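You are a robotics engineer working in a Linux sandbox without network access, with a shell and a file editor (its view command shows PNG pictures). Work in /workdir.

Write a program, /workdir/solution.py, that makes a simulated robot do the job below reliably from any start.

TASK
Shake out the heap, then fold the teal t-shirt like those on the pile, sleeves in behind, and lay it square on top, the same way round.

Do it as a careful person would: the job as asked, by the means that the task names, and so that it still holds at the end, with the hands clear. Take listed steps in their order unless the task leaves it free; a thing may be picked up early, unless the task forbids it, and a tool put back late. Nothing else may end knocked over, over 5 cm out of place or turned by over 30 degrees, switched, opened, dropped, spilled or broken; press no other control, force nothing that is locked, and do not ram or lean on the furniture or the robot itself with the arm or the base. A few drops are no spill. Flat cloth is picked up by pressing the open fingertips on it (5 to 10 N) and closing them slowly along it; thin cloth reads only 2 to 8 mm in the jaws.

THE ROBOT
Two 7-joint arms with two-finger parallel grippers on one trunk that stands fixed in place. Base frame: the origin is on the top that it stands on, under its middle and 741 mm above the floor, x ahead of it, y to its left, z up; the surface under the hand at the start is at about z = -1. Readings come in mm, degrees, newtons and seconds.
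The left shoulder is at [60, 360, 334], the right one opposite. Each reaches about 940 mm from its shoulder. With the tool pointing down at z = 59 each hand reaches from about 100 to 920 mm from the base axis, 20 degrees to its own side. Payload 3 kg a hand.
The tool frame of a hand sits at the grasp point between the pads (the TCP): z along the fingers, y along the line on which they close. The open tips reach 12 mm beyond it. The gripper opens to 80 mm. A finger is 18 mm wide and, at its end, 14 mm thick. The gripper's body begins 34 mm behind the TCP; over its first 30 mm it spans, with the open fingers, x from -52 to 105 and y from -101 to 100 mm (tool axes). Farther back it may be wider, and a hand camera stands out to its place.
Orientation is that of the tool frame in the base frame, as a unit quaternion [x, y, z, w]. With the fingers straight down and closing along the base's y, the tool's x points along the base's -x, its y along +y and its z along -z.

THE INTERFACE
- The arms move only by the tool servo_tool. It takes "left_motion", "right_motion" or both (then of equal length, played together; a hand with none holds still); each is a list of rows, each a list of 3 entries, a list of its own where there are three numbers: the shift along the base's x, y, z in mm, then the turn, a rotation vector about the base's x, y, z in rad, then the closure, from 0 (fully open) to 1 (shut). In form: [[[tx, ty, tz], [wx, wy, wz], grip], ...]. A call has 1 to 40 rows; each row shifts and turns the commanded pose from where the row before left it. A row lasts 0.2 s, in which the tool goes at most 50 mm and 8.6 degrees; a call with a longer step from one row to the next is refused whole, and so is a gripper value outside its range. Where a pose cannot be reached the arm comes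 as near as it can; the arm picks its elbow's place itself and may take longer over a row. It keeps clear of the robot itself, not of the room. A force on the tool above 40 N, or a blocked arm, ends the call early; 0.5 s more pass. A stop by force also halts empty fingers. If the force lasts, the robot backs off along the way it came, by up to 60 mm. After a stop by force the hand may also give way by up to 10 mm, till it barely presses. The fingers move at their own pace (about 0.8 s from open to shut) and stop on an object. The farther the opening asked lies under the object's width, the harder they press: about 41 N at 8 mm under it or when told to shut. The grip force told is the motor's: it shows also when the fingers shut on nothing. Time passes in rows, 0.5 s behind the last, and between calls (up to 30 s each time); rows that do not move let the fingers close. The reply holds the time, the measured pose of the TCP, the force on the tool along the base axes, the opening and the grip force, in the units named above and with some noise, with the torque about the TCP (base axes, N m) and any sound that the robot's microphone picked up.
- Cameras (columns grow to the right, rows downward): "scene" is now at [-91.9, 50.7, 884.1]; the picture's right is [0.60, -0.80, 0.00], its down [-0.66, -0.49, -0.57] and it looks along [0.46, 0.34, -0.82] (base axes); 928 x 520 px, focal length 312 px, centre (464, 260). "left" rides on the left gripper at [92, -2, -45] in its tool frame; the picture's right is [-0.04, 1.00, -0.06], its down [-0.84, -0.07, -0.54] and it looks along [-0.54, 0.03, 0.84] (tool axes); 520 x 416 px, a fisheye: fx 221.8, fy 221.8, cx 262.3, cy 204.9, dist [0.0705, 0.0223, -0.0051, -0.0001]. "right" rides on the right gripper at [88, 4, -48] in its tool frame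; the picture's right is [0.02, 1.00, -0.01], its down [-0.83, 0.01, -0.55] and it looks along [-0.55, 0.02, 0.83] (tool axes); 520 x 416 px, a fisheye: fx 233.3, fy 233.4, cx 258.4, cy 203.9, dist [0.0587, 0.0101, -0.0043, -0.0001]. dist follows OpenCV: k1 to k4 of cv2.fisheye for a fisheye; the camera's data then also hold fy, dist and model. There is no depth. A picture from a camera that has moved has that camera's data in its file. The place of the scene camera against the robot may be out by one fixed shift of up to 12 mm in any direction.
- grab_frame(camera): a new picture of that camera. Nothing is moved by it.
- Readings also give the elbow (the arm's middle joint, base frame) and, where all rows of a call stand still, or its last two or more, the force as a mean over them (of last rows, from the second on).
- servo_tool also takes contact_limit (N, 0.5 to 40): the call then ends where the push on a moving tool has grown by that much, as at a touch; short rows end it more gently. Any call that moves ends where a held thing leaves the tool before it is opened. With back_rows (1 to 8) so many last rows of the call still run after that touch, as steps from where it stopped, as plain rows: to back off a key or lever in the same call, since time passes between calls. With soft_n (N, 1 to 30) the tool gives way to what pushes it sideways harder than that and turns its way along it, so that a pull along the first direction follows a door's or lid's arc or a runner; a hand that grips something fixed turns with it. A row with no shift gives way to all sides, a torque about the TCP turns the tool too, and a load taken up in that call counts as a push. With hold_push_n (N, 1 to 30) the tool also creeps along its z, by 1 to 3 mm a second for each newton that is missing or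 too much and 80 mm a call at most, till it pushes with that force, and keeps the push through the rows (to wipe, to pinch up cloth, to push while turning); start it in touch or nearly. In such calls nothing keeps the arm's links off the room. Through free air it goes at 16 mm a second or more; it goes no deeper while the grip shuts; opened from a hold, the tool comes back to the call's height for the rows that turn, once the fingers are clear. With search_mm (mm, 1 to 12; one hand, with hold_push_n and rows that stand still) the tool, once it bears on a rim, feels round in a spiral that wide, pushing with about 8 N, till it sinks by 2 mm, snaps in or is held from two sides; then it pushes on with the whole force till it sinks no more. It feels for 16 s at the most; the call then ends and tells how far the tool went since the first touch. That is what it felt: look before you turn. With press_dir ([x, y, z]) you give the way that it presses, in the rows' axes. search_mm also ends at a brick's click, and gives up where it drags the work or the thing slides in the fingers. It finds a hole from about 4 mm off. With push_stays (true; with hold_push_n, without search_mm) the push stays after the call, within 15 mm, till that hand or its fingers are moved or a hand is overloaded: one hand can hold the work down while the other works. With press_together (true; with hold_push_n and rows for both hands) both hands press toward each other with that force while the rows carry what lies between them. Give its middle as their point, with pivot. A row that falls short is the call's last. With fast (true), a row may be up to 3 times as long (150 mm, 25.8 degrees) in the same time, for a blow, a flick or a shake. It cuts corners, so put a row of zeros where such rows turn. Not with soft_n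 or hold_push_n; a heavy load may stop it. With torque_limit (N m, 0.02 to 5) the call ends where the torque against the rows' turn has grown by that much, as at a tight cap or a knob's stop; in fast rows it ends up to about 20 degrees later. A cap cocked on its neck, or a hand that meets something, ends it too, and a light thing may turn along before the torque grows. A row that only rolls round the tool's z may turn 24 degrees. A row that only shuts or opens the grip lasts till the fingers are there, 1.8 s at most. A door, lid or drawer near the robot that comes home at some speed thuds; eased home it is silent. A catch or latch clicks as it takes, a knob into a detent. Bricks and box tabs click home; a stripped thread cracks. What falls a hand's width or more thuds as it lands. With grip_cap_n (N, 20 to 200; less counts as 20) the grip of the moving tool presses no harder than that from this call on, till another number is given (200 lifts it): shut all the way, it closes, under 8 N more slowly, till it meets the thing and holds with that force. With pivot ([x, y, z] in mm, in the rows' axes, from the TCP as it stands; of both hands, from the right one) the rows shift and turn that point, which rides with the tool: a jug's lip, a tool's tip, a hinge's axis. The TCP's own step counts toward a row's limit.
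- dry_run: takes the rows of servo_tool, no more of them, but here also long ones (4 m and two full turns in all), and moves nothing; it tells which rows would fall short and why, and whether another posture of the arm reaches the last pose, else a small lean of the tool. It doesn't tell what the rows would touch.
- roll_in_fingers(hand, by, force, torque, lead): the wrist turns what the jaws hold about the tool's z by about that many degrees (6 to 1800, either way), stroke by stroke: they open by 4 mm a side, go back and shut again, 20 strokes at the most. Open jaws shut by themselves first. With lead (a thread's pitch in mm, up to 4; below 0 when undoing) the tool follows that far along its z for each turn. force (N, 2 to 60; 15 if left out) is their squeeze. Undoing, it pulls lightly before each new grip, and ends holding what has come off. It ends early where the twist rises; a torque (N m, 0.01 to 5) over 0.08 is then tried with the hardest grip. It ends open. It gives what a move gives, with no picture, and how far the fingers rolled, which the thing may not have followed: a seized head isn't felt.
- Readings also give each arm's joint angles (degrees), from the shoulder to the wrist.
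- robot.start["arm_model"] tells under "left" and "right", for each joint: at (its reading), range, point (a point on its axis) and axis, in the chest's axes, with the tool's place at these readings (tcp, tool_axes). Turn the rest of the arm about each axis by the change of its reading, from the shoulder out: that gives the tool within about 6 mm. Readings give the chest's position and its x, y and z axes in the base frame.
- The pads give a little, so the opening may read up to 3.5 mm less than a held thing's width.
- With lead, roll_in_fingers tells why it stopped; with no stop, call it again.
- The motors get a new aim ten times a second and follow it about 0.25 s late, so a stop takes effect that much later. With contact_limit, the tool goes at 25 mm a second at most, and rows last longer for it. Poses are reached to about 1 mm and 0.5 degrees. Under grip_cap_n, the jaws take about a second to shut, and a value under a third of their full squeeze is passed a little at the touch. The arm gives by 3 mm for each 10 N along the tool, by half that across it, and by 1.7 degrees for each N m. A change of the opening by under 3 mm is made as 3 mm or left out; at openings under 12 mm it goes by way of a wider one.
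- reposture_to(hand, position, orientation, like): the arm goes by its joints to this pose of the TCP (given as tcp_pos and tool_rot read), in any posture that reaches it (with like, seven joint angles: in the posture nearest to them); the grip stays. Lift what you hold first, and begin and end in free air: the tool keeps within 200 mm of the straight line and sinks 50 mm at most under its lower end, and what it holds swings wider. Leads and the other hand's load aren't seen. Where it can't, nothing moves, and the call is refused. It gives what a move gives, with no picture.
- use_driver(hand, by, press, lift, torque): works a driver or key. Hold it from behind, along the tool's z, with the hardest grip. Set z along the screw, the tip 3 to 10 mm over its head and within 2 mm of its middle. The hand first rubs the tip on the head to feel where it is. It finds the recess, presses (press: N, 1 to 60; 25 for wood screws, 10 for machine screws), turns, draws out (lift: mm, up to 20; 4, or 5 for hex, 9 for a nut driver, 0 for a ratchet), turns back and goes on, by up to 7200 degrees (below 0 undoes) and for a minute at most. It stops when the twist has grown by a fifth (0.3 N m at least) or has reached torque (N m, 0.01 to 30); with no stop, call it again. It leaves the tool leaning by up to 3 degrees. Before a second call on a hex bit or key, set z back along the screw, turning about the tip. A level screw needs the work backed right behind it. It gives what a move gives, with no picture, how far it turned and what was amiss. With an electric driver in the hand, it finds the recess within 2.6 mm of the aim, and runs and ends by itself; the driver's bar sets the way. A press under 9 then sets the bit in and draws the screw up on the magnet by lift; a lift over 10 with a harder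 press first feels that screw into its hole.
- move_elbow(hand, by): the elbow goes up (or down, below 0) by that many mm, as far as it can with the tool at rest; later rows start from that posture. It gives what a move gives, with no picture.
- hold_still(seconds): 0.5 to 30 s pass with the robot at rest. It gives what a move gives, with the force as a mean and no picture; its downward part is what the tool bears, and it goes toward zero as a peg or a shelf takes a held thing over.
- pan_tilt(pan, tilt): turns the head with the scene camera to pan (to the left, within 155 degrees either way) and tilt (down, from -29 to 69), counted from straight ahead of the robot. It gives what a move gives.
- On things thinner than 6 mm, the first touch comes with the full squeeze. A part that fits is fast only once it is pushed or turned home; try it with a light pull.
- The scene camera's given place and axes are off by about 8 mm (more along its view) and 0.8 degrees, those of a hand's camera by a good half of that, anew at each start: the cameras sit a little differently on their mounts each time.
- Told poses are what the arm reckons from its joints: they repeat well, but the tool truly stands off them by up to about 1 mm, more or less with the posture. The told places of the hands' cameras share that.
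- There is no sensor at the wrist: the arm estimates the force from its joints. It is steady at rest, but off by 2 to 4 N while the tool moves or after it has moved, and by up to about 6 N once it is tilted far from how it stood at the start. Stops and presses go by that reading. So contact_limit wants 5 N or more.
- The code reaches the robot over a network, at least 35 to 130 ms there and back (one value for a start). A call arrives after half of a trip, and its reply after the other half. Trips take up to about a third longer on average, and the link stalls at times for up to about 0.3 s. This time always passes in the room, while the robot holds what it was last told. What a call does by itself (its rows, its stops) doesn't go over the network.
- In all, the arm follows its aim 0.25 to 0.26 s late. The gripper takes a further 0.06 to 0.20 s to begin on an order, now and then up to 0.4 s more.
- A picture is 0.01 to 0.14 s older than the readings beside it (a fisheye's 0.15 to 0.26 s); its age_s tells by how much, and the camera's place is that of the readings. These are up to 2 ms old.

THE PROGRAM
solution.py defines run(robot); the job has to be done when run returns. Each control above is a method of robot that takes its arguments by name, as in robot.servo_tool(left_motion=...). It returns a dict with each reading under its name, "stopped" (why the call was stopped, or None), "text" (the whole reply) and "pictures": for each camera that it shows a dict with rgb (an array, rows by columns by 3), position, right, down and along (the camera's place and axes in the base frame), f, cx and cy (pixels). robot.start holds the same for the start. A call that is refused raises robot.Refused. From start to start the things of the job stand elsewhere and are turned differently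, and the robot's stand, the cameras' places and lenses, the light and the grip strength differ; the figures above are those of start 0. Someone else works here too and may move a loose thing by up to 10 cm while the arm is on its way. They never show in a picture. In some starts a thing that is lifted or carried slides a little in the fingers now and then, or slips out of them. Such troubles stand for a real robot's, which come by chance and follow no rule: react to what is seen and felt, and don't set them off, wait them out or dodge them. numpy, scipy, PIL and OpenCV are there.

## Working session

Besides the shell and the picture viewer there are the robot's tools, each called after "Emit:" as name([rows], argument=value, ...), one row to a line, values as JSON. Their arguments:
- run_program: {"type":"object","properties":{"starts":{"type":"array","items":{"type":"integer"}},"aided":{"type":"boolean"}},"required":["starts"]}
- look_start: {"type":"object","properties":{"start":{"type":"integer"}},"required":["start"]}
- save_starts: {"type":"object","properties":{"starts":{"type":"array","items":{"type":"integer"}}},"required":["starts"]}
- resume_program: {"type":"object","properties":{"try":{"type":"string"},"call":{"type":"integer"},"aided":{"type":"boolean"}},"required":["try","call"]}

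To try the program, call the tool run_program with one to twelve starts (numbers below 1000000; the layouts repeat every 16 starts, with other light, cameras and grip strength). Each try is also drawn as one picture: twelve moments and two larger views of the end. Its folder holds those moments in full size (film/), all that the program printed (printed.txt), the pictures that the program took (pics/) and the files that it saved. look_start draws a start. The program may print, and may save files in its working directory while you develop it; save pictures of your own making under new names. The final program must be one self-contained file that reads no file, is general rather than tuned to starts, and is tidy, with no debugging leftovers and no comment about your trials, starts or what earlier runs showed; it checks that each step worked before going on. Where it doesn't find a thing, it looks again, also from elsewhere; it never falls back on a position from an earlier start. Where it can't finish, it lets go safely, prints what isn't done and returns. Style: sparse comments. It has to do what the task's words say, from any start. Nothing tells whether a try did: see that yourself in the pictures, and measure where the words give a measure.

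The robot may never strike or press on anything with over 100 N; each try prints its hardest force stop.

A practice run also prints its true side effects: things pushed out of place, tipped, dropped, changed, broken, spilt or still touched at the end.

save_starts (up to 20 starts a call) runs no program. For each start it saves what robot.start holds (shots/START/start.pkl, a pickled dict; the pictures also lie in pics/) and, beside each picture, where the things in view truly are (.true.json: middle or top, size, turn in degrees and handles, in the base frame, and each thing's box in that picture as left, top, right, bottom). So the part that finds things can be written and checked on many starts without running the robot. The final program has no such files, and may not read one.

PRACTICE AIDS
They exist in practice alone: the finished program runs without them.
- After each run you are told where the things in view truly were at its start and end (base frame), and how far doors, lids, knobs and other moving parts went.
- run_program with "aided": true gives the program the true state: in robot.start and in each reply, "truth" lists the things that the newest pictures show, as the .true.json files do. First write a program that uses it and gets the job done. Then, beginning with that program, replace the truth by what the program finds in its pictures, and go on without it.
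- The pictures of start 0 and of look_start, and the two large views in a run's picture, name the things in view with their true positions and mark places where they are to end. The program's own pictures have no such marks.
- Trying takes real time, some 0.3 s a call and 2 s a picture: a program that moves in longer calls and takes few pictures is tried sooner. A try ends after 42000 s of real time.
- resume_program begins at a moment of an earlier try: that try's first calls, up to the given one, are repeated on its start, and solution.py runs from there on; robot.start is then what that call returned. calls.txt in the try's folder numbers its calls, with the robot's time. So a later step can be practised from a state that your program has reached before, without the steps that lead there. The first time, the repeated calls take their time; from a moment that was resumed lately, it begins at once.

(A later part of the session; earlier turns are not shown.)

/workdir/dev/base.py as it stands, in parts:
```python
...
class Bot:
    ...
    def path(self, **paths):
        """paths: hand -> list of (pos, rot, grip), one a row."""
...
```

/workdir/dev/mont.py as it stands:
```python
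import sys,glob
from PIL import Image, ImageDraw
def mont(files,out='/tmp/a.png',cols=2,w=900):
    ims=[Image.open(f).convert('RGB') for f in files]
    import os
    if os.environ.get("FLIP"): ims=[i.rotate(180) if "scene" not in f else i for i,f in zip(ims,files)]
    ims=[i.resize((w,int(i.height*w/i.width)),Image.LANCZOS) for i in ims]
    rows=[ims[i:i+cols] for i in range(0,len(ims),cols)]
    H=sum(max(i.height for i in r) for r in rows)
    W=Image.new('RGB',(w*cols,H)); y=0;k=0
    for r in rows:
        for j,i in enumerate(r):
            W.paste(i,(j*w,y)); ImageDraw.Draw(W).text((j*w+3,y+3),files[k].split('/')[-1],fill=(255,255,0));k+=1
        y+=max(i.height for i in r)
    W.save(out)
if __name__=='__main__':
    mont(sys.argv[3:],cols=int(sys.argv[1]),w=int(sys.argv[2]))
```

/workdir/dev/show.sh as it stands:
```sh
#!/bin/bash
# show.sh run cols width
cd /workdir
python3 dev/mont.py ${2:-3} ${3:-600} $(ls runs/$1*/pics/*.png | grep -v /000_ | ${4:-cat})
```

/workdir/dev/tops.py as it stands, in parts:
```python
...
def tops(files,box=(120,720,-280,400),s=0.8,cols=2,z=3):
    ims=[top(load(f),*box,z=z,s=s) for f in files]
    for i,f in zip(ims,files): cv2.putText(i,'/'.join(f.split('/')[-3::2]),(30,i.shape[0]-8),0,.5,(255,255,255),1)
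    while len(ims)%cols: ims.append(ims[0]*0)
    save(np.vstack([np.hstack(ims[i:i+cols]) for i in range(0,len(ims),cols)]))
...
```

```bash
cd /workdir; FLIP=1 dev/show.sh 036 2 600 "tail -4"; cat runs/036_start0/log.txt | sed "s/('right.*//; s/'name': 'teal t-shirt', //" | cut -c1-360; tail -2 runs/036_start0/calls.txt | tr '\n' ';'
```

```text
pinch left t 204.0 ('left', [312.2, -8.7, 20.3], [-0.8, -1.2, 9.2], 11.0, [58.7, 24.2, -2.6, 143.8, -0.4, 13.7, 59.9]) 
   truth 1 {'centre': [321.0, 24.0, 13.0], 'corners': [[238.0, -56.0, 21.0], [423.0, -48.0, 21.0], [416.0, 100.0, 26.0], [207.0, 99.0, 6.0]], 'top_z': 53.0, 'own_corners': [[226.0, 88.0, 10.0], [244.0, -20.0, 9.0], [311.0, -6.0, 21.0], [290.0, -10.0, 52.0]], 'lies_open': 0.23, 'neck': [212.0, 32.0, 1.0]}
up t 207.2 ('left', [400.0, 40.6, 200.2], [-1.7, -2.9, -1.6], 10.6, [51.6, -1.9, -8.4, 142.5, -0.7, 39.6, 46.7]) 
   truth 2 {'centre': [407.0, 46.0, 149.0], 'corners': [[292.0, 40.0, 163.0], [320.0, 1.0, 186.0], [500.0, 5.0, 153.0], [482.0, 109.0, 91.0]], 'top_z': 233.0, 'own_corners': [[312.0, 36.0, 87.0], [331.0, 33.0, 183.0], [399.0, 43.0, 201.0], [375.0, 44.0, 230.0]], 'lies_open': 0.11, 'neck': [311.0, 44.0, 125.0]}
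   truth 3 {'centre': [408.0, 35.0, 146.0], 'corners': [[333.0, 125.0, 84.0], [407.0, -65.0, 147.0], [497.0, -5.0, 89.0], [369.0, 140.0, 153.0]], 'top_z': 233.0, 'own_corners': [[354.0, 116.0, 86.0], [372.0, 99.0, 177.0], [403.0, 40.0, 201.0], [395.0, 64.0, 230.0]], 'lies_open': 0.11, 'neck': [363.0, 120.0, 123.0]}
   truth 4 {'centre': [407.0, 35.0, 146.0], 'corners': [[335.0, 126.0, 84.0], [406.0, -66.0, 148.0], [495.0, -7.0, 88.0], [370.0, 140.0, 153.0]], 'top_z': 233.0, 'own_corners': [[356.0, 116.0, 86.0], [372.0, 99.0, 177.0], [403.0, 40.0, 201.0], [395.0, 64.0, 230.0]], 'lies_open': 0.11, 'neck': [366.0, 120.0, 122.0]}
136 209.9 s grab_frame;137 210.0 s grab_frame;
```

View /tmp/a.png

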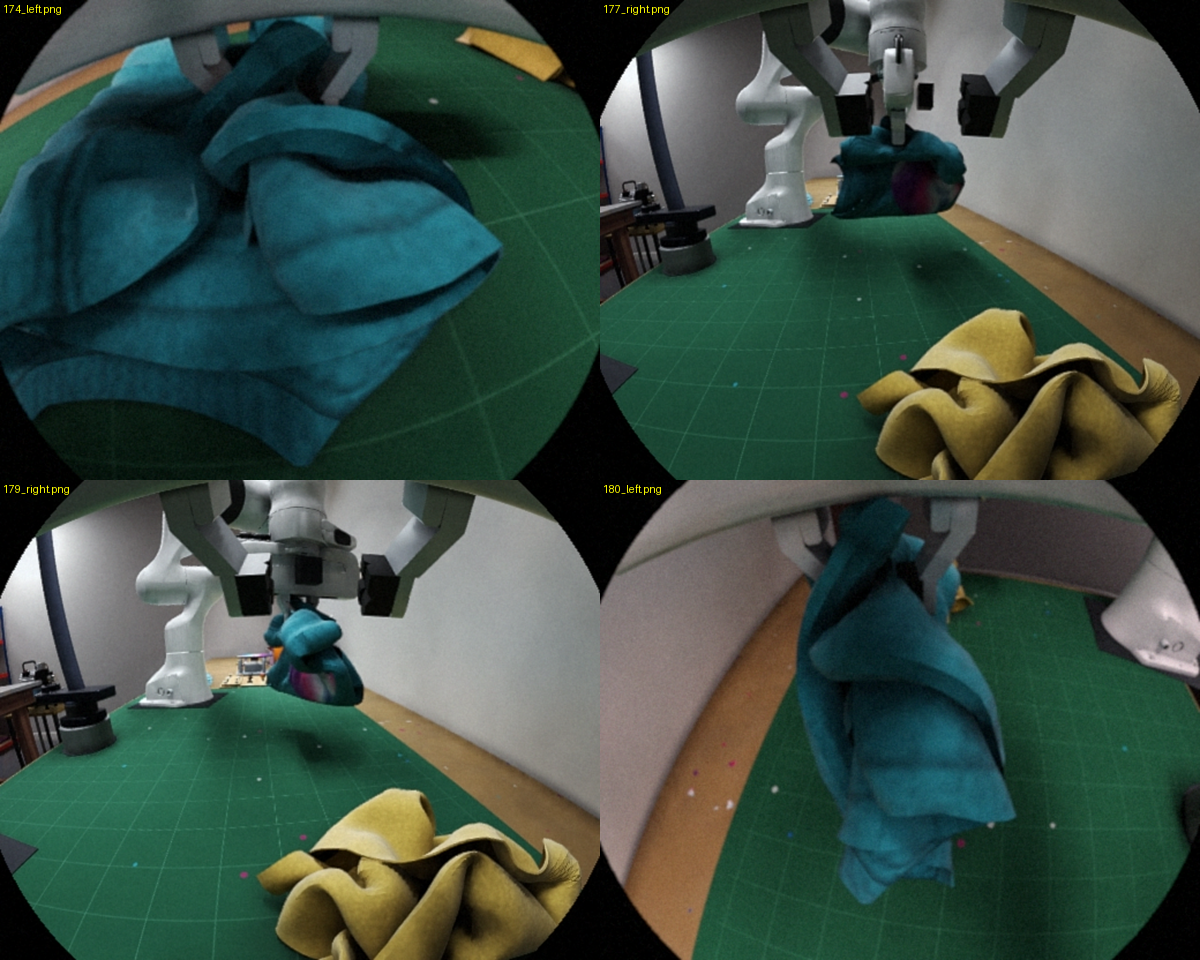

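```bash
cd /workdir; ls; ls dev; cat dev/base.py; cat dev/show.sh; cat dev/vis.py; cat dev/tops.py
```

```text
dev
pics
runs
shots
solution.py
start0
base.py
e1.py
e10.py
e11.py
e12.py
e13.py
e14.py
e15.py
e16.py
e17.py
e18.py
e19.py
e2.py
e20.py
e21.py
e22.py
e23.py
e24.py
e25.py
e26.py
e27.py
e28.py
e29.py
e3.py
e30.py
e4.py
e5.py
e6.py
e7.py
e8.py
e9.py
mont.py
s1.py
show.sh
tops.py
vis.py
import pickle
import numpy as np
import cv2
from scipy.spatial.transform import Rotation as Rot

_print = print
def print(*a):
    with open("log.txt", "a") as f:
        _print(*a, file=f)

DOWN = Rot.from_quat([0, 1, 0, 0])
HANDS = ("left", "right")


def tool(yaw=0.0, lean=0.0, toward=0.0):
    """Fingers down, turned by yaw, then leaning so that they point toward a heading."""
    a = np.radians(toward)
    axis = np.array([np.sin(a), -np.cos(a), 0.0])
    return Rot.from_rotvec(axis * np.radians(lean)) * Rot.from_euler("z", yaw, degrees=True) * DOWN


class Bot:
    def __init__(self, robot):
        self.r = robot
        self.last = robot.start
        self.grip = {h: 1.0 if robot.start[h + "_finger_gap"] < 25 and robot.start[h + "_grip_force"] > 5 else 1 - robot.start[h + "_finger_gap"] / 80 for h in HANDS}
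        self.grip = {h: float(np.clip(g, 0, 1)) for h, g in self.grip.items()}
        self.n = 0

    def pos(self, h):
        return np.array(self.last[h + "_tcp_pos"], float)

    def rot(self, h):
        return Rot.from_quat(self.last[h + "_tool_rot"])

    def rows(self, h, p, r, g, n):
        dp = (np.array(p, float) - self.pos(h)) / n if p is not None else np.zeros(3)
        dw = (r * self.rot(h).inv()).as_rotvec() / n if r is not None else np.zeros(3)
        g = self.grip[h] if g is None else g
        return [[dp.tolist(), dw.tolist(), float(g)] for _ in range(n)]

    def play(self, rows, **kw):
        n = len(next(iter(rows.values())))
        for i in range(0, n, 40):
            self.last = self.r.servo_tool(**{h + "_motion": v[i:i + 40] for h, v in rows.items()}, **kw)
            for h, v in rows.items():
                self.grip[h] = v[i:i + 40][-1][2]
            if self.last["stopped"]:
                print("  stopped:", self.last["stopped"])
                break
        return self.last

    def move(self, left=None, right=None, step=45.0, turn=8.0, **kw):
        goals = {h: (tuple(g) + (None, None))[:3] for h, g in (("left", left), ("right", right)) if g is not None}
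        n = 1
        for h, (p, r, g) in goals.items():
            if p is not None:
                n = max(n, int(np.ceil(np.linalg.norm(np.array(p) - self.pos(h)) / step)))
            if r is not None:
                n = max(n, int(np.ceil(np.degrees((r * self.rot(h).inv()).magnitude()) / turn)))
        return self.play({h: self.rows(h, *g, n) for h, g in goals.items()}, **kw)

    def snap(self, cam, name=None):
        rep = self.r.grab_frame(camera=cam)
        pic = rep["pictures"][cam]
        self.n += 1
        pickle.dump({"pic": pic, "truth": rep.get("truth")}, open(f"{name or 'snap'}_{self.n:02d}_{cam}.pkl", "wb"))
        for t in rep.get("truth") or []:
            if t["name"] == "teal t-shirt":
                print("   truth", self.n, t)
        return pic

    def say(self, tag):
        L = self.last
        print(tag, "t", L["t"], *[(h, L[h + "_tcp_pos"], L[h + "_contact_force"], L[h + "_finger_gap"], L[h + "_joint angles"]) for h in HANDS])

    def pinch(self, h, xy, z0, r, width=45, push=7.0, above=60, n=8):
        g0 = 1 - width / 80
        self.move(**{h: ([xy[0], xy[1], z0 + above], r, g0)})
        self.move(**{h: ([xy[0], xy[1], z0 + 24], r, g0)}, step=25)
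        rows = [[[0, 0, 0], [0, 0, 0], g0]] * 6 + [[[0, 0, 0], [0, 0, 0], float(g)] for g in np.linspace(g0, 1, n + 1)[1:]]
        self.play({h: rows}, hold_push_n=push, press_dir=[0, 0, -1])
        self.say("pinch " + h)

    def truth(self, cam="scene"):
        rep = self.r.grab_frame(camera=cam)
        for t in rep.get("truth") or []:
            if t["name"] == "teal t-shirt":
                print("   truth", rep.get("t"), {k: t[k] for k in t if k in ("own_corners", "neck", "lies_open", "top_z", "corners")})
                return t

    def pinch2(self, goals, z0, width=30, push=7.0, above=70, n=5):
        g0 = 1 - width / 80
        self.move(**{h: ([xy[0], xy[1], z0 + above], r, g0) for h, (xy, r) in goals.items()})
        self.move(**{h: ([xy[0], xy[1], z0 + 21], r, g0) for h, (xy, r) in goals.items()}, step=30)
        self.say("low")
        rows = [[[0, 0, 0], [0, 0, 0], g0]] * 4 + [[[0, 0, 0], [0, 0, 0], float(g)] for g in np.linspace(g0, 1, n + 1)[1:]]
        self.play({h: rows for h in goals}, hold_push_n=push, press_dir=[0, 0, -1])
        self.say("pinch")

    def path(self, **paths):
        """paths: hand -> list of (pos, rot, grip), one a row."""
        rows = {}
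        kw = {k: paths.pop(k) for k in list(paths) if k not in HANDS}
        for h, way in paths.items():
            p, r, out = self.pos(h), self.rot(h), []
            for q, s, g in way:
                s = r if s is None else s
                out.append([(np.array(q) - p).tolist(), (s * r.inv()).as_rotvec().tolist(), self.grip[h] if g is None else g])
                p, r = np.array(q, float), s
            rows[h] = out
        lim = 3 if kw.get("fast") else 1
        fine = {h: [] for h in rows}
        for group in zip(*rows.values()):
            k = max(1, *[int(np.ceil(max(np.linalg.norm(r[0]) / 49, np.linalg.norm(r[1]) / .148) / lim)) for r in group])
            for h, r in zip(rows, group):
                fine[h] += [[(np.array(r[0]) / k).tolist(), (np.array(r[1]) / k).tolist(), r[2]]] * k
        return self.play(fine, **kw)


SHOULDER = {"left": np.array([60.0, 360.0]), "right": np.array([60.0, -360.0])}


def radial(h, xy, extra=0):
    d = np.array(xy[:2], float) - SHOULDER[h]
    a = np.degrees(np.arctan2(d[1], d[0]))
    lean = np.clip((310 - np.hypot(*d)) / 3.4 + extra, 0, 38)
    return tool(a, lean, a + 180)


def arc(b, goals, h0, zend, n=8, rots=None):
    ways = {}
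    for h, q in goals.items():
        p = b.pos(h); r0 = b.rot(h); r1 = (rots or {}).get(h, r0)
        w = (r1 * r0.inv()).as_rotvec()
        hh = h0[h] if isinstance(h0, dict) else h0
        ways[h] = [([*(p[:2] + (np.array(q) - p[:2]) * s), p[2] + (zend - p[2]) * s + hh * abs(np.sin(np.pi * s)) ** .7 * (s < 1)], Rot.from_rotvec(w * s) * r0, None) for s in np.linspace(0, 1, n + 1)[1:]]
    b.path(**ways)
    b.say("arc")


def release(b, hands, w=40, up=90):
    b.move(**{h: (None, None, 1 - w / 80) for h in hands})
    b.move(**{h: (b.pos(h) + [0, 0, up],) for h in hands})


def view(b):
    b.move(left=([400, 400, 350], tool(0, 20, 180)), right=([480, 70, 350], tool(0, 25, 180)))
    return b.truth("right")


def both(x, y, z, half=243, yaw=8, lean=0):
    c, s = np.cos(np.radians(yaw)), np.sin(np.radians(yaw))
    return dict(left=([x - s * half, y + c * half, z], tool(0, lean, 180), None), right=([x + s * half, y - c * half, z], tool(0, lean, 180), None))


def pathb(b, pts, **kw):
    w = [both(*p) for p in pts]
    b.path(left=[q["left"] for q in w], right=[q["right"] for q in w], **kw)


def press_pinch(b, goals, z0=0, width=44, n=6, above=70, depth=13.0):
    """goals: hand -> (xy, rot, extra height)"""
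    g0 = 1 - width / 80
    b.move(**{h: ([*g[0], z0 + above], g[1], g0) for h, g in goals.items()})
    b.move(**{h: ([*g[0], z0 + 24 + g[2]], g[1], g0) for h, g in goals.items()}, step=30)
    b.say("near")
    b.move(**{h: ([*g[0], z0 + depth + g[2]], g[1], g0) for h, g in goals.items()}, step=6)
    b.say("low")
    rows = [[[0, 0, .1 * (-1) ** i], [0, 0, 0], float(g)] for i, g in enumerate([*np.linspace(g0, 1, n + 1)[1:], 1, 1])]
    b.play({h: rows for h in goals})
    b.say("pinch")


def tri(b, goals, n=10):
    """goals: hand -> (xy, rot, peak, zend)"""
    ways = {}
    for h, (q, r1, peak, zend) in goals.items():
        p = b.pos(h); r0 = b.rot(h)
        w = (r1 * r0.inv()).as_rotvec()
        ways[h] = [([*(p[:2] + (np.array(q) - p[:2]) * s), p[2] + (zend - p[2]) * s + peak * np.sin(np.pi * s)], Rot.from_rotvec(w * s) * r0, None) for s in np.linspace(0, 1, n + 1)[1:]]
    b.path(**ways)
    b.say("tri")


def edge_pinch(b, goals, z0=0, width=44, n=6, above=70, depth=13.0):
    """goals: hand -> (xy, rot, extra height, inward unit vector); the inner finger stays put."""
    g0 = 1 - width / 80
    b.move(**{h: ([*g[0], z0 + above], g[1], g0) for h, g in goals.items()})
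    b.move(**{h: ([*g[0], z0 + 24 + g[2]], g[1], g0) for h, g in goals.items()}, step=30)
    b.move(**{h: ([*g[0], z0 + depth + g[2]], g[1], g0) for h, g in goals.items()}, step=6)
    b.say("low")
    b.play({h: [[[*(np.array(g[3]) * (width - 4) / 2 / n).tolist(), 0], [0, 0, 0], float(c)] for c in np.linspace(g0, 1, n + 1)[1:]] + [[[0, 0, 0], [0, 0, 0], 1]] for h, g in goals.items()})
    b.say("pinch")
#!/bin/bash
# show.sh run cols width
cd /workdir
python3 dev/mont.py ${2:-3} ${3:-600} $(ls runs/$1*/pics/*.png | grep -v /000_ | ${4:-cat})
import numpy as np, cv2, json, pickle
def load(path):
    d=json.load(open(path.replace('.png','.json')))
    d={k:(np.array(v) if isinstance(v,list) else v) for k,v in d.items()}
    d['rgb']=cv2.imread(path)[:,:,::-1].copy()
    return d
def project(pic,P):
    d=np.asarray(P,float)-pic['position']
    x,y,z=d@pic['right'],d@pic['down'],d@pic['along']
    if pic.get('model')=='fisheye':
        r=np.hypot(x,y)+1e-9; t=np.arctan2(r,z); k=pic['dist']
        td=t*(1+k[0]*t**2+k[1]*t**4+k[2]*t**6+k[3]*t**8)
        td=np.where(t<1.3,td,50)
        return np.stack([pic['cx']+pic['f']*td*x/r,pic['cy']+pic['fy']*td*y/r],-1)
    z=np.maximum(z,1e-3)
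    return np.stack([pic['cx']+pic['f']*x/z,pic['cy']+pic['f']*y/z],-1)
def top(pic,x0,x1,y0,y1,z=0,s=1.0,grid=50,marks=()):
    xs=np.arange(x1,x0,-s); ys=np.arange(y1,y0,-s)
    X,Y=np.meshgrid(xs,ys,indexing='ij')
    uv=project(pic,np.stack([X,Y,np.full_like(X,z,dtype=float)],-1)).astype(np.float32)
    im=cv2.remap(pic['rgb'],uv[...,0],uv[...,1],cv2.INTER_CUBIC)
    if grid:
        for x in range(int(np.ceil(x0/grid))*grid,int(x1),grid):
            r=int((x1-x)/s); cv2.putText(im,str(x),(0,r),0,0.4,(255,255,0),1)
            for y in range(int(np.ceil(y0/grid))*grid,int(y1),grid):
                cv2.drawMarker(im,(int((y1-y)/s),r),(255,255,0),cv2.MARKER_CROSS,4,1)
        for y in range(int(np.ceil(y0/grid))*grid,int(y1),grid):
            cv2.putText(im,str(y),(int((y1-y)/s)-10,12),0,0.4,(255,255,0),1)
    for m in marks:
        cv2.circle(im,(int((y1-m[1])/s),int((x1-m[0])/s)),4,(255,0,0),1)
    return im
def save(im,p='/tmp/a.png'): cv2.imwrite(p,np.ascontiguousarray(im[:,:,::-1]))
import sys,glob; sys.path.insert(0,'/workdir/dev')
from vis import *
def tops(files,box=(120,720,-280,400),s=0.8,cols=2,z=3):
    ims=[top(load(f),*box,z=z,s=s) for f in files]
    for i,f in zip(ims,files): cv2.putText(i,'/'.join(f.split('/')[-3::2]),(30,i.shape[0]-8),0,.5,(255,255,255),1)
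    while len(ims)%cols: ims.append(ims[0]*0)
    save(np.vstack([np.hstack(ims[i:i+cols]) for i in range(0,len(ims),cols)]))
if __name__=='__main__':
    f=sorted(glob.glob(f'/workdir/runs/{sys.argv[1]}*/pics/*.png'))
    n=int(sys.argv[2]); f=f[-n:]
    tops(f,cols=min(n,3 if n>4 or n==3 else 2),s=0.8 if n<3 else 1.1)
```

```bash
cd /workdir; for n in 17 18 19 23 25 26 27 28; do echo "=== e$n"; cat dev/e$n.py; done
```

```text
=== e17

def P(u, v):
    a = np.radians(3.3)
    return (np.array([552, 53]) + u * np.array([-np.sin(a), np.cos(a)]) - v * np.array([np.cos(a), np.sin(a)])).tolist()


def run(robot):
    import time
    t0 = time.time()
    b = Bot(robot)
    b.last = robot.reposture_to(hand="right", position=[290, -200, 200], orientation=tool(30, 15, 210).as_quat().tolist(), like=[30, -10, 0, 160, 0, 50, 0])
    b.last = robot.reposture_to(hand="left", position=[540, 0, 200], orientation=tool(3).as_quat().tolist(), like=[40, 30, 0, 100, 0, 50, 40])
    press_pinch(b, {"right": (P(-206, 322), tool(30, 15, 210), 2.5), "left": (P(-141, 18), tool(3), .5)})
    tri(b, {"right": (P(16, 322), tool(-10, 5, 170), 85, 26), "left": (P(-51, 18), tool(3), 30, 21)})
    b.move(left=(None, None, .6), right=(None, None, .6))
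    b.move(left=(b.pos("left") + [0, 30, 8],), right=(b.pos("right") + [0, 30, 8],), step=20)
    b.move(**{h: (b.pos(h) + [0, 0, 90],) for h in HANDS})
    b.move(left=([450, 300, 250], tool(0)), right=([330, -50, 250], tool(0, 20, 180)))
    view(b)
    b.last = robot.reposture_to(hand="right", position=[540, 60, 200], orientation=tool(3).as_quat().tolist(), like=[40, 30, 0, 100, 0, 50, 40])
    b.last = robot.reposture_to(hand="left", position=[280, 270, 200], orientation=tool(-30, 22, 150).as_quat().tolist(), like=[20, -10, 0, 160, 0, 50, 0])
    b.move(left=([226, 230, 70], tool(-33, 22, 147)))
    press_pinch(b, {"left": (P(200, 316), tool(-33, 22, 147), 3), "right": (P(140, 18), tool(3), 1)})
    tri(b, {"left": (P(-10, 316), tool(15, 5, 195), 85, 32), "right": (P(52, 18), tool(3), 30, 21)})
    b.move(left=(None, None, .6), right=(None, None, .6))
    b.move(left=(b.pos("left") + [0, -30, 12],), right=(b.pos("right") + [0, -30, 8],), step=20)
    b.move(**{h: (b.pos(h) + [0, 0, 90],) for h in HANDS})
    b.move(left=([330, 250, 250], tool(0, 20, 180)), right=([520, 0, 250], tool(0)))
    view(b)
    print(time.time() - t0)
=== e18

def P(u, v):
    a = np.radians(3.3)
    return (np.array([555, 58]) + u * np.array([-np.sin(a), np.cos(a)]) - v * np.array([np.cos(a), np.sin(a)])).tolist()


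def run(robot):
    import time
    t0 = time.time()
    b = Bot(robot)
    RL, RR = tool(-87, 20, 273), tool(93, 20, 93)
    b.last = robot.reposture_to(hand="right", position=[540, -90, 160], orientation=RR.as_quat().tolist(), like=[25, 30, 0, 120, 0, 40, -60])
    b.last = robot.reposture_to(hand="left", position=[520, 200, 160], orientation=RL.as_quat().tolist(), like=[15, 30, 0, 120, 0, 40, -70])
    b.say("posed")
    U = None
    for u in (62, 68, 74, 80, 90, 100):
        rows = {h + "_motion": b.rows(h, [*P(s * u, 20), 70], R, .45, 4) for h, s, R in (("left", 1, RL), ("right", -1, RR))}
        rep = robot.dry_run(**rows)
        print(u, {k: v for k, v in rep.items() if k != "pictures"})
    U = 68
    press_pinch(b, {"left": (P(U, 20), RL, 4), "right": (P(-U, 20), RR, 4)})
    if min(b.last["left_finger_gap"], b.last["right_finger_gap"]) < 1:
        return
    def go(*pts):
        b.path(left=[([*P(U, v), z], None, None) for v, z in pts], right=[([*P(-U, v), z], None, None) for v, z in pts])
        b.say("go")
    go((30, 60), (45, 100), (60, 140), (80, 175))
    t = b.truth("scene")
    b.truth("left")
    vn = 555 - t["neck"][0]
    go((120, 175), (160, 175), (200, 175), (240, 175), (vn - 170, 170), (vn - 130, 155), (vn - 95, 130), (vn - 65, 100), (vn - 40, 70), (vn - 25, 36))
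    b.truth("left")
    b.move(left=(None, None, .55), right=(None, None, .55))
    go((vn - 10, 40), (vn + 10, 48), (vn + 10, 130))
    b.move(left=([400, 330, 250], tool(-40)), right=([400, -100, 250], tool(40)))
    view(b)
    print(time.time() - t0)
=== e19

def P(u, v):
    a = np.radians(3.3)
    return (np.array([555, 58]) + u * np.array([-np.sin(a), np.cos(a)]) - v * np.array([np.cos(a), np.sin(a)])).tolist()


def run(robot):
    import time
    t0 = time.time()
    b = Bot(robot)
    U = 68
    def go(*pts):
        b.path(left=[([*P(U, v), z], None, None) for v, z in pts], right=[([*P(-U, v), z], None, None) for v, z in pts])
        b.say("go")
    go((50, 185), (20, 195), (-10, 205))
    t = b.truth("left")
    vn = 555 - t["neck"][0]
    go((vn - 280, 195), (vn - 240, 185), (vn - 200, 180), (vn - 165, 175), (vn - 130, 165), (vn - 95, 145), (vn - 65, 115), (vn - 45, 80), (vn - 35, 36))
    b.truth("left")
    b.move(left=(None, None, .55), right=(None, None, .55))
    go((vn - 15, 38), (vn + 5, 44), (vn + 5, 90))
    b.move(left=([400, 330, 250], tool(-40)), right=([400, -100, 250], tool(40)))
    view(b)
    print(time.time() - t0)
=== e23

A = np.radians(3.3)
EU, EV = np.array([-np.sin(A), np.cos(A)]), -np.array([np.cos(A), np.sin(A)])
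def P(u, v):
    return (np.array([552, 53]) + u * EU + v * EV).tolist()


def run(robot):
    import time
    t0 = time.time()
    b = Bot(robot)
    RL, RR = tool(-87), tool(93)
    b.last = robot.reposture_to(hand="right", position=[540, -90, 160], orientation=RR.as_quat().tolist(), like=[25, 20, 0, 120, 0, 40, -60])
    b.last = robot.reposture_to(hand="left", position=[520, 200, 160], orientation=RL.as_quat().tolist(), like=[15, 20, 0, 120, 0, 40, -70])
    U = 135
    edge_pinch(b, {"left": (P(U, 22), RL, 1, EV), "right": (P(-U, 22), RR, 1, EV)})
    def go(*pts):
        b.path(left=[([*P(U, v), z], None, None) for v, z in pts], right=[([*P(-U, v), z], None, None) for v, z in pts])
        b.say("go")
    go((35, 50), (30, 90), (25, 130), (25, 170))
    b.truth("scene")
    t = b.truth("left")
    vn = 552 - t["neck"][0]
    go((vn - 260, 170), (vn - 220, 165), (vn - 185, 155), (vn - 150, 135), (vn - 115, 105), (vn - 85, 70), (vn - 55, 28))
    b.truth("left")
    b.move(left=(None, None, .55), right=(None, None, .55))
    go((vn - 35, 28), (vn - 15, 32), (vn - 15, 90))
    b.move(left=([400, 330, 250], tool(-40)), right=([400, -100, 250], tool(40)))
    b.last = robot.reposture_to(hand="right", position=[480, 70, 350], orientation=tool(0, 25, 180).as_quat().tolist(), like=[45, 20, 0, 90, 0, 60, 45])
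    view(b)
    print(time.time() - t0)
=== e25

A = np.radians(3.0)
EU, EV = np.array([-np.sin(A), np.cos(A)]), -np.array([np.cos(A), np.sin(A)])
def P(u, v):
    return (np.array([418, 36]) + u * EU + v * EV).tolist()


def run(robot):
    import time
    t0 = time.time()
    b = Bot(robot)
    b.move(right=([420, -200, 300], tool(20)), left=([330, 260, 200], tool(-15, 15, 165)))
    edge_pinch(b, {"left": ([285, 240], tool(-15, 15, 165), 2.5, [-.26, -.97])})
    tri(b, {"left": (P(-30, 122), tool(15, 5, 195), 85, 36)})
    b.move(left=(None, None, .6))
    b.move(left=(b.pos("left") + [0, -35, 4],), step=20)
    b.move(left=(b.pos("left") + [0, 0, 90],))
    b.move(left=([350, 250, 300],))
    view(b)
    print(time.time() - t0)
=== e26

def lay(b, robot):
    a = np.radians(25.6)
    e = np.array([-np.sin(a), np.cos(a)])
    C = np.array([-87, 622.]) - 15 * np.array([np.cos(a), np.sin(a)])
    RL = tool(25.6)
    def go(*pts):
        b.path(left=[([*(C + s * e), 36 + z], RL, None) for s, z in pts])
        b.say("go")
    for p in ([430, 150, 300], [440, 360, 300], [330, 560, 300], [170, 650, 300], [0, 630, 300]):
        b.move(left=(p, RL), step=35)
    b.say("carry")
    b.move(left=([*(C - 70 * e), 250], RL), step=25)
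    b.last = robot.hold_still(seconds=1)
    b.snap("left")
    go((-70, 185), (-60, 165), (-40, 155), (-15, 145), (10, 128))
    b.snap("left")
    go((35, 105), (52, 80), (60, 55), (62, 28))
    b.snap("left")
    b.move(left=(None, None, .3))
    go((72, 42), (85, 70), (85, 120))
    b.move(left=([-40, 700, 220], tool(90, 30, 270)))
    b.snap("left")
    b.move(left=([230, 680, 330], tool(60)))
    b.move(left=([420, 450, 330], tool(20)))
    b.snap("scene")


def run(robot):
    import time
    t0 = time.time()
    b = Bot(robot)
    RL = tool(3, 8, 93)
    b.last = robot.reposture_to(hand="right", position=[420, -290, 190], orientation=tool(90, 38, 90).as_quat().tolist(), like=[75.9, -28.4, -61.6, 167.9, 37.0, 19.5, -109.2])
    b.last = robot.reposture_to(hand="left", position=[300, -20, 160], orientation=RL.as_quat().tolist(), like=[50, 0, 0, 150, 0, 30, 50])
    w = 74
    g0 = 1 - w / 80
    b.move(left=([297, -25, 80], RL, g0))
    b.move(left=([297, -25, 36], RL, g0), step=20)
    b.move(left=([297, -25, 12], RL, g0), step=3, contact_limit=6)
    b.say("low")
    b.snap("left")
    b.play({"left": [[[0, 0, .5], [0, 0, 0], float(g)] for g in np.linspace(g0, 1, 9)[1:]] + [[[0, 0, 0], [0, 0, 0], 1]]})
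    b.say("pinch")
    b.path(left=[([297, y, z], None, None) for y, z in ((-23, 50), (-11, 85), (11, 120), (36, 145))])
    b.move(left=([400, 40, 250], tool(3)), step=25)
    b.say("up")
    b.snap("right")
    b.move(left=([400, 40, 250], tool(73)))
    b.snap("right")
    b.move(left=([400, 40, 250], tool(23)))
    lay(b, robot)
    print(time.time() - t0)
=== e27

def run(robot):
    b = Bot(robot)
    a = np.radians(25.6)
    e = np.array([-np.sin(a), np.cos(a)])
    C = np.array([-87, 622.]) - 15 * np.array([np.cos(a), np.sin(a)])
    def go(*pts):
        b.path(left=[([*(C + s * e), 36 + z], tool(25.6, l, 295.6), None) for s, z, l in pts])
        b.say("go")
    b.move(left=([0, 640, 280], tool(25.6, 20, 295.6)), step=35)
    b.move(left=([*(C - 85 * e), 215], tool(25.6, 28, 295.6)), step=25)
    b.say("above")
    b.snap("left")
    go((-85, 150, 28), (-75, 140, 28), (-55, 134, 28), (-30, 128, 30), (-5, 116, 32))
    b.snap("left")
    go((20, 98, 35), (38, 78, 38), (50, 58, 40), (56, 40, 40))
    b.snap("left")
    b.move(left=(None, None, .4))
    go((72, 45, 40), (95, 55, 40), (110, 100, 30))
    b.snap("left")
    b.move(left=([-40, 700, 220], tool(90, 30, 270)))
    b.snap("left")
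=== e28

def run(robot):
    b = Bot(robot)
    a = np.radians(25.6)
    f, e = np.array([np.cos(a), np.sin(a)]), np.array([-np.sin(a), np.cos(a)])
    C = np.array([-87, 622.])
    R = tool(70, 20, 250)
    def go(*pts):
        b.path(left=[([*(C + t * f + s * e), 36 + z], R, None) for t, s, z in pts])
        b.say("go")
    b.last = robot.reposture_to(hand="left", position=[*(C - 30 * e + 10 * f), 170], orientation=R.as_quat().tolist(), like=[-115, -10, 0, 160, 0, 60, -45])
    b.move(left=(None, None, .6))
    go((10, -30, 90), (10, -30, 52))
    b.snap("left")
    go(*[(10 + k, -30 + k, 52 + .0 * k) for k in range(15, 125, 15)])
    b.snap("left")
    go((110, 70, 100))
    b.move(left=([-100, 690, 240], tool(115, 30, 295)))
    b.snap("left")
```

View /workdir/start0/pics/000_scene.png

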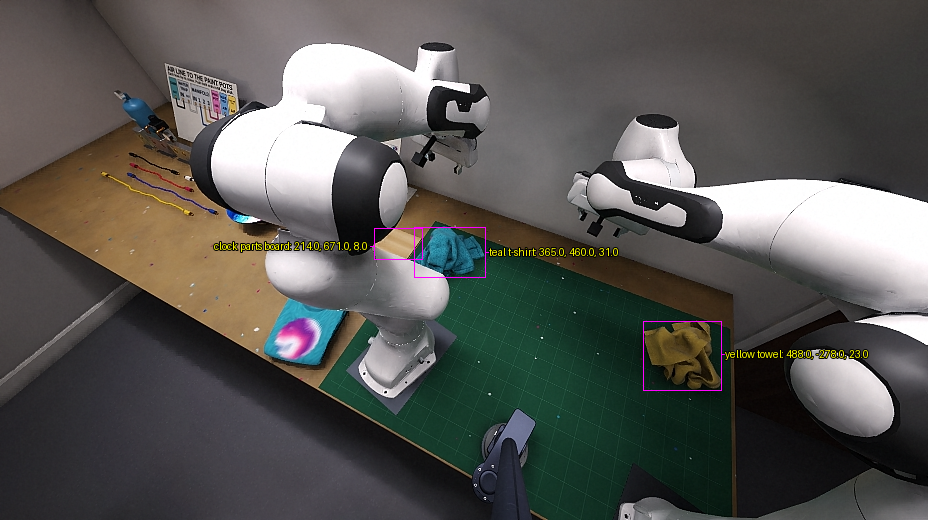

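```bash
cd /workdir; tail -n 3 runs/025_start0/log.txt | cut -c1-600; tail -n 3 runs/031_start0/log.txt | cut -c1-600; cat shots/0/pics/*scene.true.json | head -c 2500; ls runs/025_start0/pics runs/031_start0/pics; python3 - <<'E'
import sys,glob; sys.path.insert(0,'dev')
from tops import *
f=[sorted(glob.glob(f'runs/{r}*/pics/*right.png'))[-1] for r in ('018','023','025','031')]
tops(f,box=(100,620,-220,320),s=0.9,z=10)
E
```

```text
go t 213.9 ('left', [268.7, 109.6, 90.3], [0.4, -1.2, -2.0], 36.4, [-48.7, 28.5, 67.0, 163.3, -99.4, 7.4, 26.1]) ('right', [275.5, -26.3, 89.4], [-1.0, 1.2, -0.9], 36.4, [-4.2, 17.9, 66.4, 158.0, 62.9, -5.4, -97.8])
   truth None {'corners': [[274.0, -38.0, 9.0], [477.0, -38.0, 13.0], [461.0, 138.0, 12.0], [252.0, 121.0, 12.0]], 'top_z': 36.0, 'own_corners': [[249.0, 89.0, 1.0], [269.0, 16.0, 2.0], [354.0, 91.0, 11.0], [364.0, 6.0, 9.0]], 'lies_open': 0.26, 'neck': [277.0, 48.0, 1.0]}
124.47062230110168
tri t 183.2 ('left', [297.6, 0.2, 35.9], [-0.1, -0.7, 1.2], 3.1, [35.9, 21.2, 17.0, 147.5, -5.7, 13.9, 72.5]) ('right', [419.4, -199.3, 299.7], [2.5, 1.6, 0.8], 31.9, [11.8, -25.4, 11.9, 149.2, 6.2, 55.8, -0.9])
   truth None {'corners': [[226.0, -59.0, 8.0], [429.0, -45.0, 20.0], [420.0, 115.0, 12.0], [206.0, 110.0, 5.0]], 'top_z': 42.0, 'own_corners': [[223.0, 96.0, 9.0], [241.0, -26.0, 7.0], [311.0, 3.0, 23.0], [282.0, -23.0, 33.0]], 'lies_open': 0.26, 'neck': [211.0, 35.0, 1.0]}
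73.89166307449341
{"time_s": 0.0, "things": [{"name": "teal t-shirt", "centre": [365.0, 460.0, 31.0], "corners": [[255.0, 487.0, 2.0], [438.0, 357.0, 7.0], [471.0, 441.0, 0.0], [273.0, 540.0, 2.0]], "top_z": 110.0, "own_corners": [[289.0, 437.0, 0.0], [357.0, 462.0, 0.0], [436.0, 376.0, 0.0], [294.0, 522.0, 0.0]], "lies_open": 0.21, "neck": [451.0, 458.0, 4.0], "box": [414, 227, 485, 277]}, {"name": "centre cap", "centre": [239.0, 645.0, 18.0], "size": [12.0, 12.0, 10.0], "yaw": 101.0, "tilt": 0, "foot_top_z": [13.0, 23.0]}, {"name": "clock movement", "centre": [296.0, 733.0, 31.0], "size": [56.0, 72.0, 52.0], "yaw": -79.0, "tilt": 0, "foot_top_z": [5.0, 56.0]}, {"name": "hour hand", "centre": [192.0, 622.0, 16.0], "size": [13.0, 52.0, 6.0], "yaw": -169.0, "tilt": 0, "foot_top_z": [13.0, 19.0]}, {"name": "hour marker", "centre": [158.0, 558.0, 15.0], "size": [12.0, 12.0, 14.0], "yaw": 101.0, "tilt": 0, "foot_top_z": [7.0, 22.0]}, {"name": "dial nut", "centre": [227.0, 704.0, 16.0], "size": [22.0, 22.0, 7.0], "yaw": 101.0, "tilt": 0, "foot_top_z": [13.0, 20.0]}, {"name": "quarter marker", "centre": [150.0, 598.0, 15.0], "size": [15.0, 15.0, 14.0], "yaw": 101.0, "tilt": 0, "foot_top_z": [7.0, 22.0]}, {"name": "clock parts board", "centre": [214.0, 671.0, 8.0], "size": [230.0, 280.0, 18.0], "yaw": -79.0, "tilt": 0, "foot_top_z": [-1.0, 16.0], "box": [374, 228, 422, 259]}, {"name": "yellow towel", "centre": [488.0, -278.0, 23.0], "corners": [[384.0, -259.0, 21.0], [453.0, -374.0, 22.0], [612.0, -276.0, 5.0], [498.0, -174.0, 0.0]], "top_z": 78.0, "own_corners": [[384.0, -259.0, 21.0], [464.0, -347.0, 0.0], [582.0, -244.0, 0.0], [415.0, -225.0, 0.0]], "lies_open": 0.19, "box": [643, 321, 721, 390]}, {"name": "hour marker", "centre": [143.0, 637.0, 15.0], "size": [12.0, 12.0, 14.0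], "yaw": 101.0, "tilt": 0, "foot_top_z": [7.0, 22.0]}, {"name": "hour marker", "centre": [117.0, 550.0, 15.0], "size": [12.0, 12.0, 14.0], "yaw": 101.0, "tilt": 0, "foot_top_z": [7.0, 22.0]}]}runs/025_start0/pics:
165_left.json
165_left.png
167_left.json
167_left.png
173_right.json
173_right.png

runs/031_start0/pics:
151_right.json
151_right.png
165_right.json
165_right.png
```

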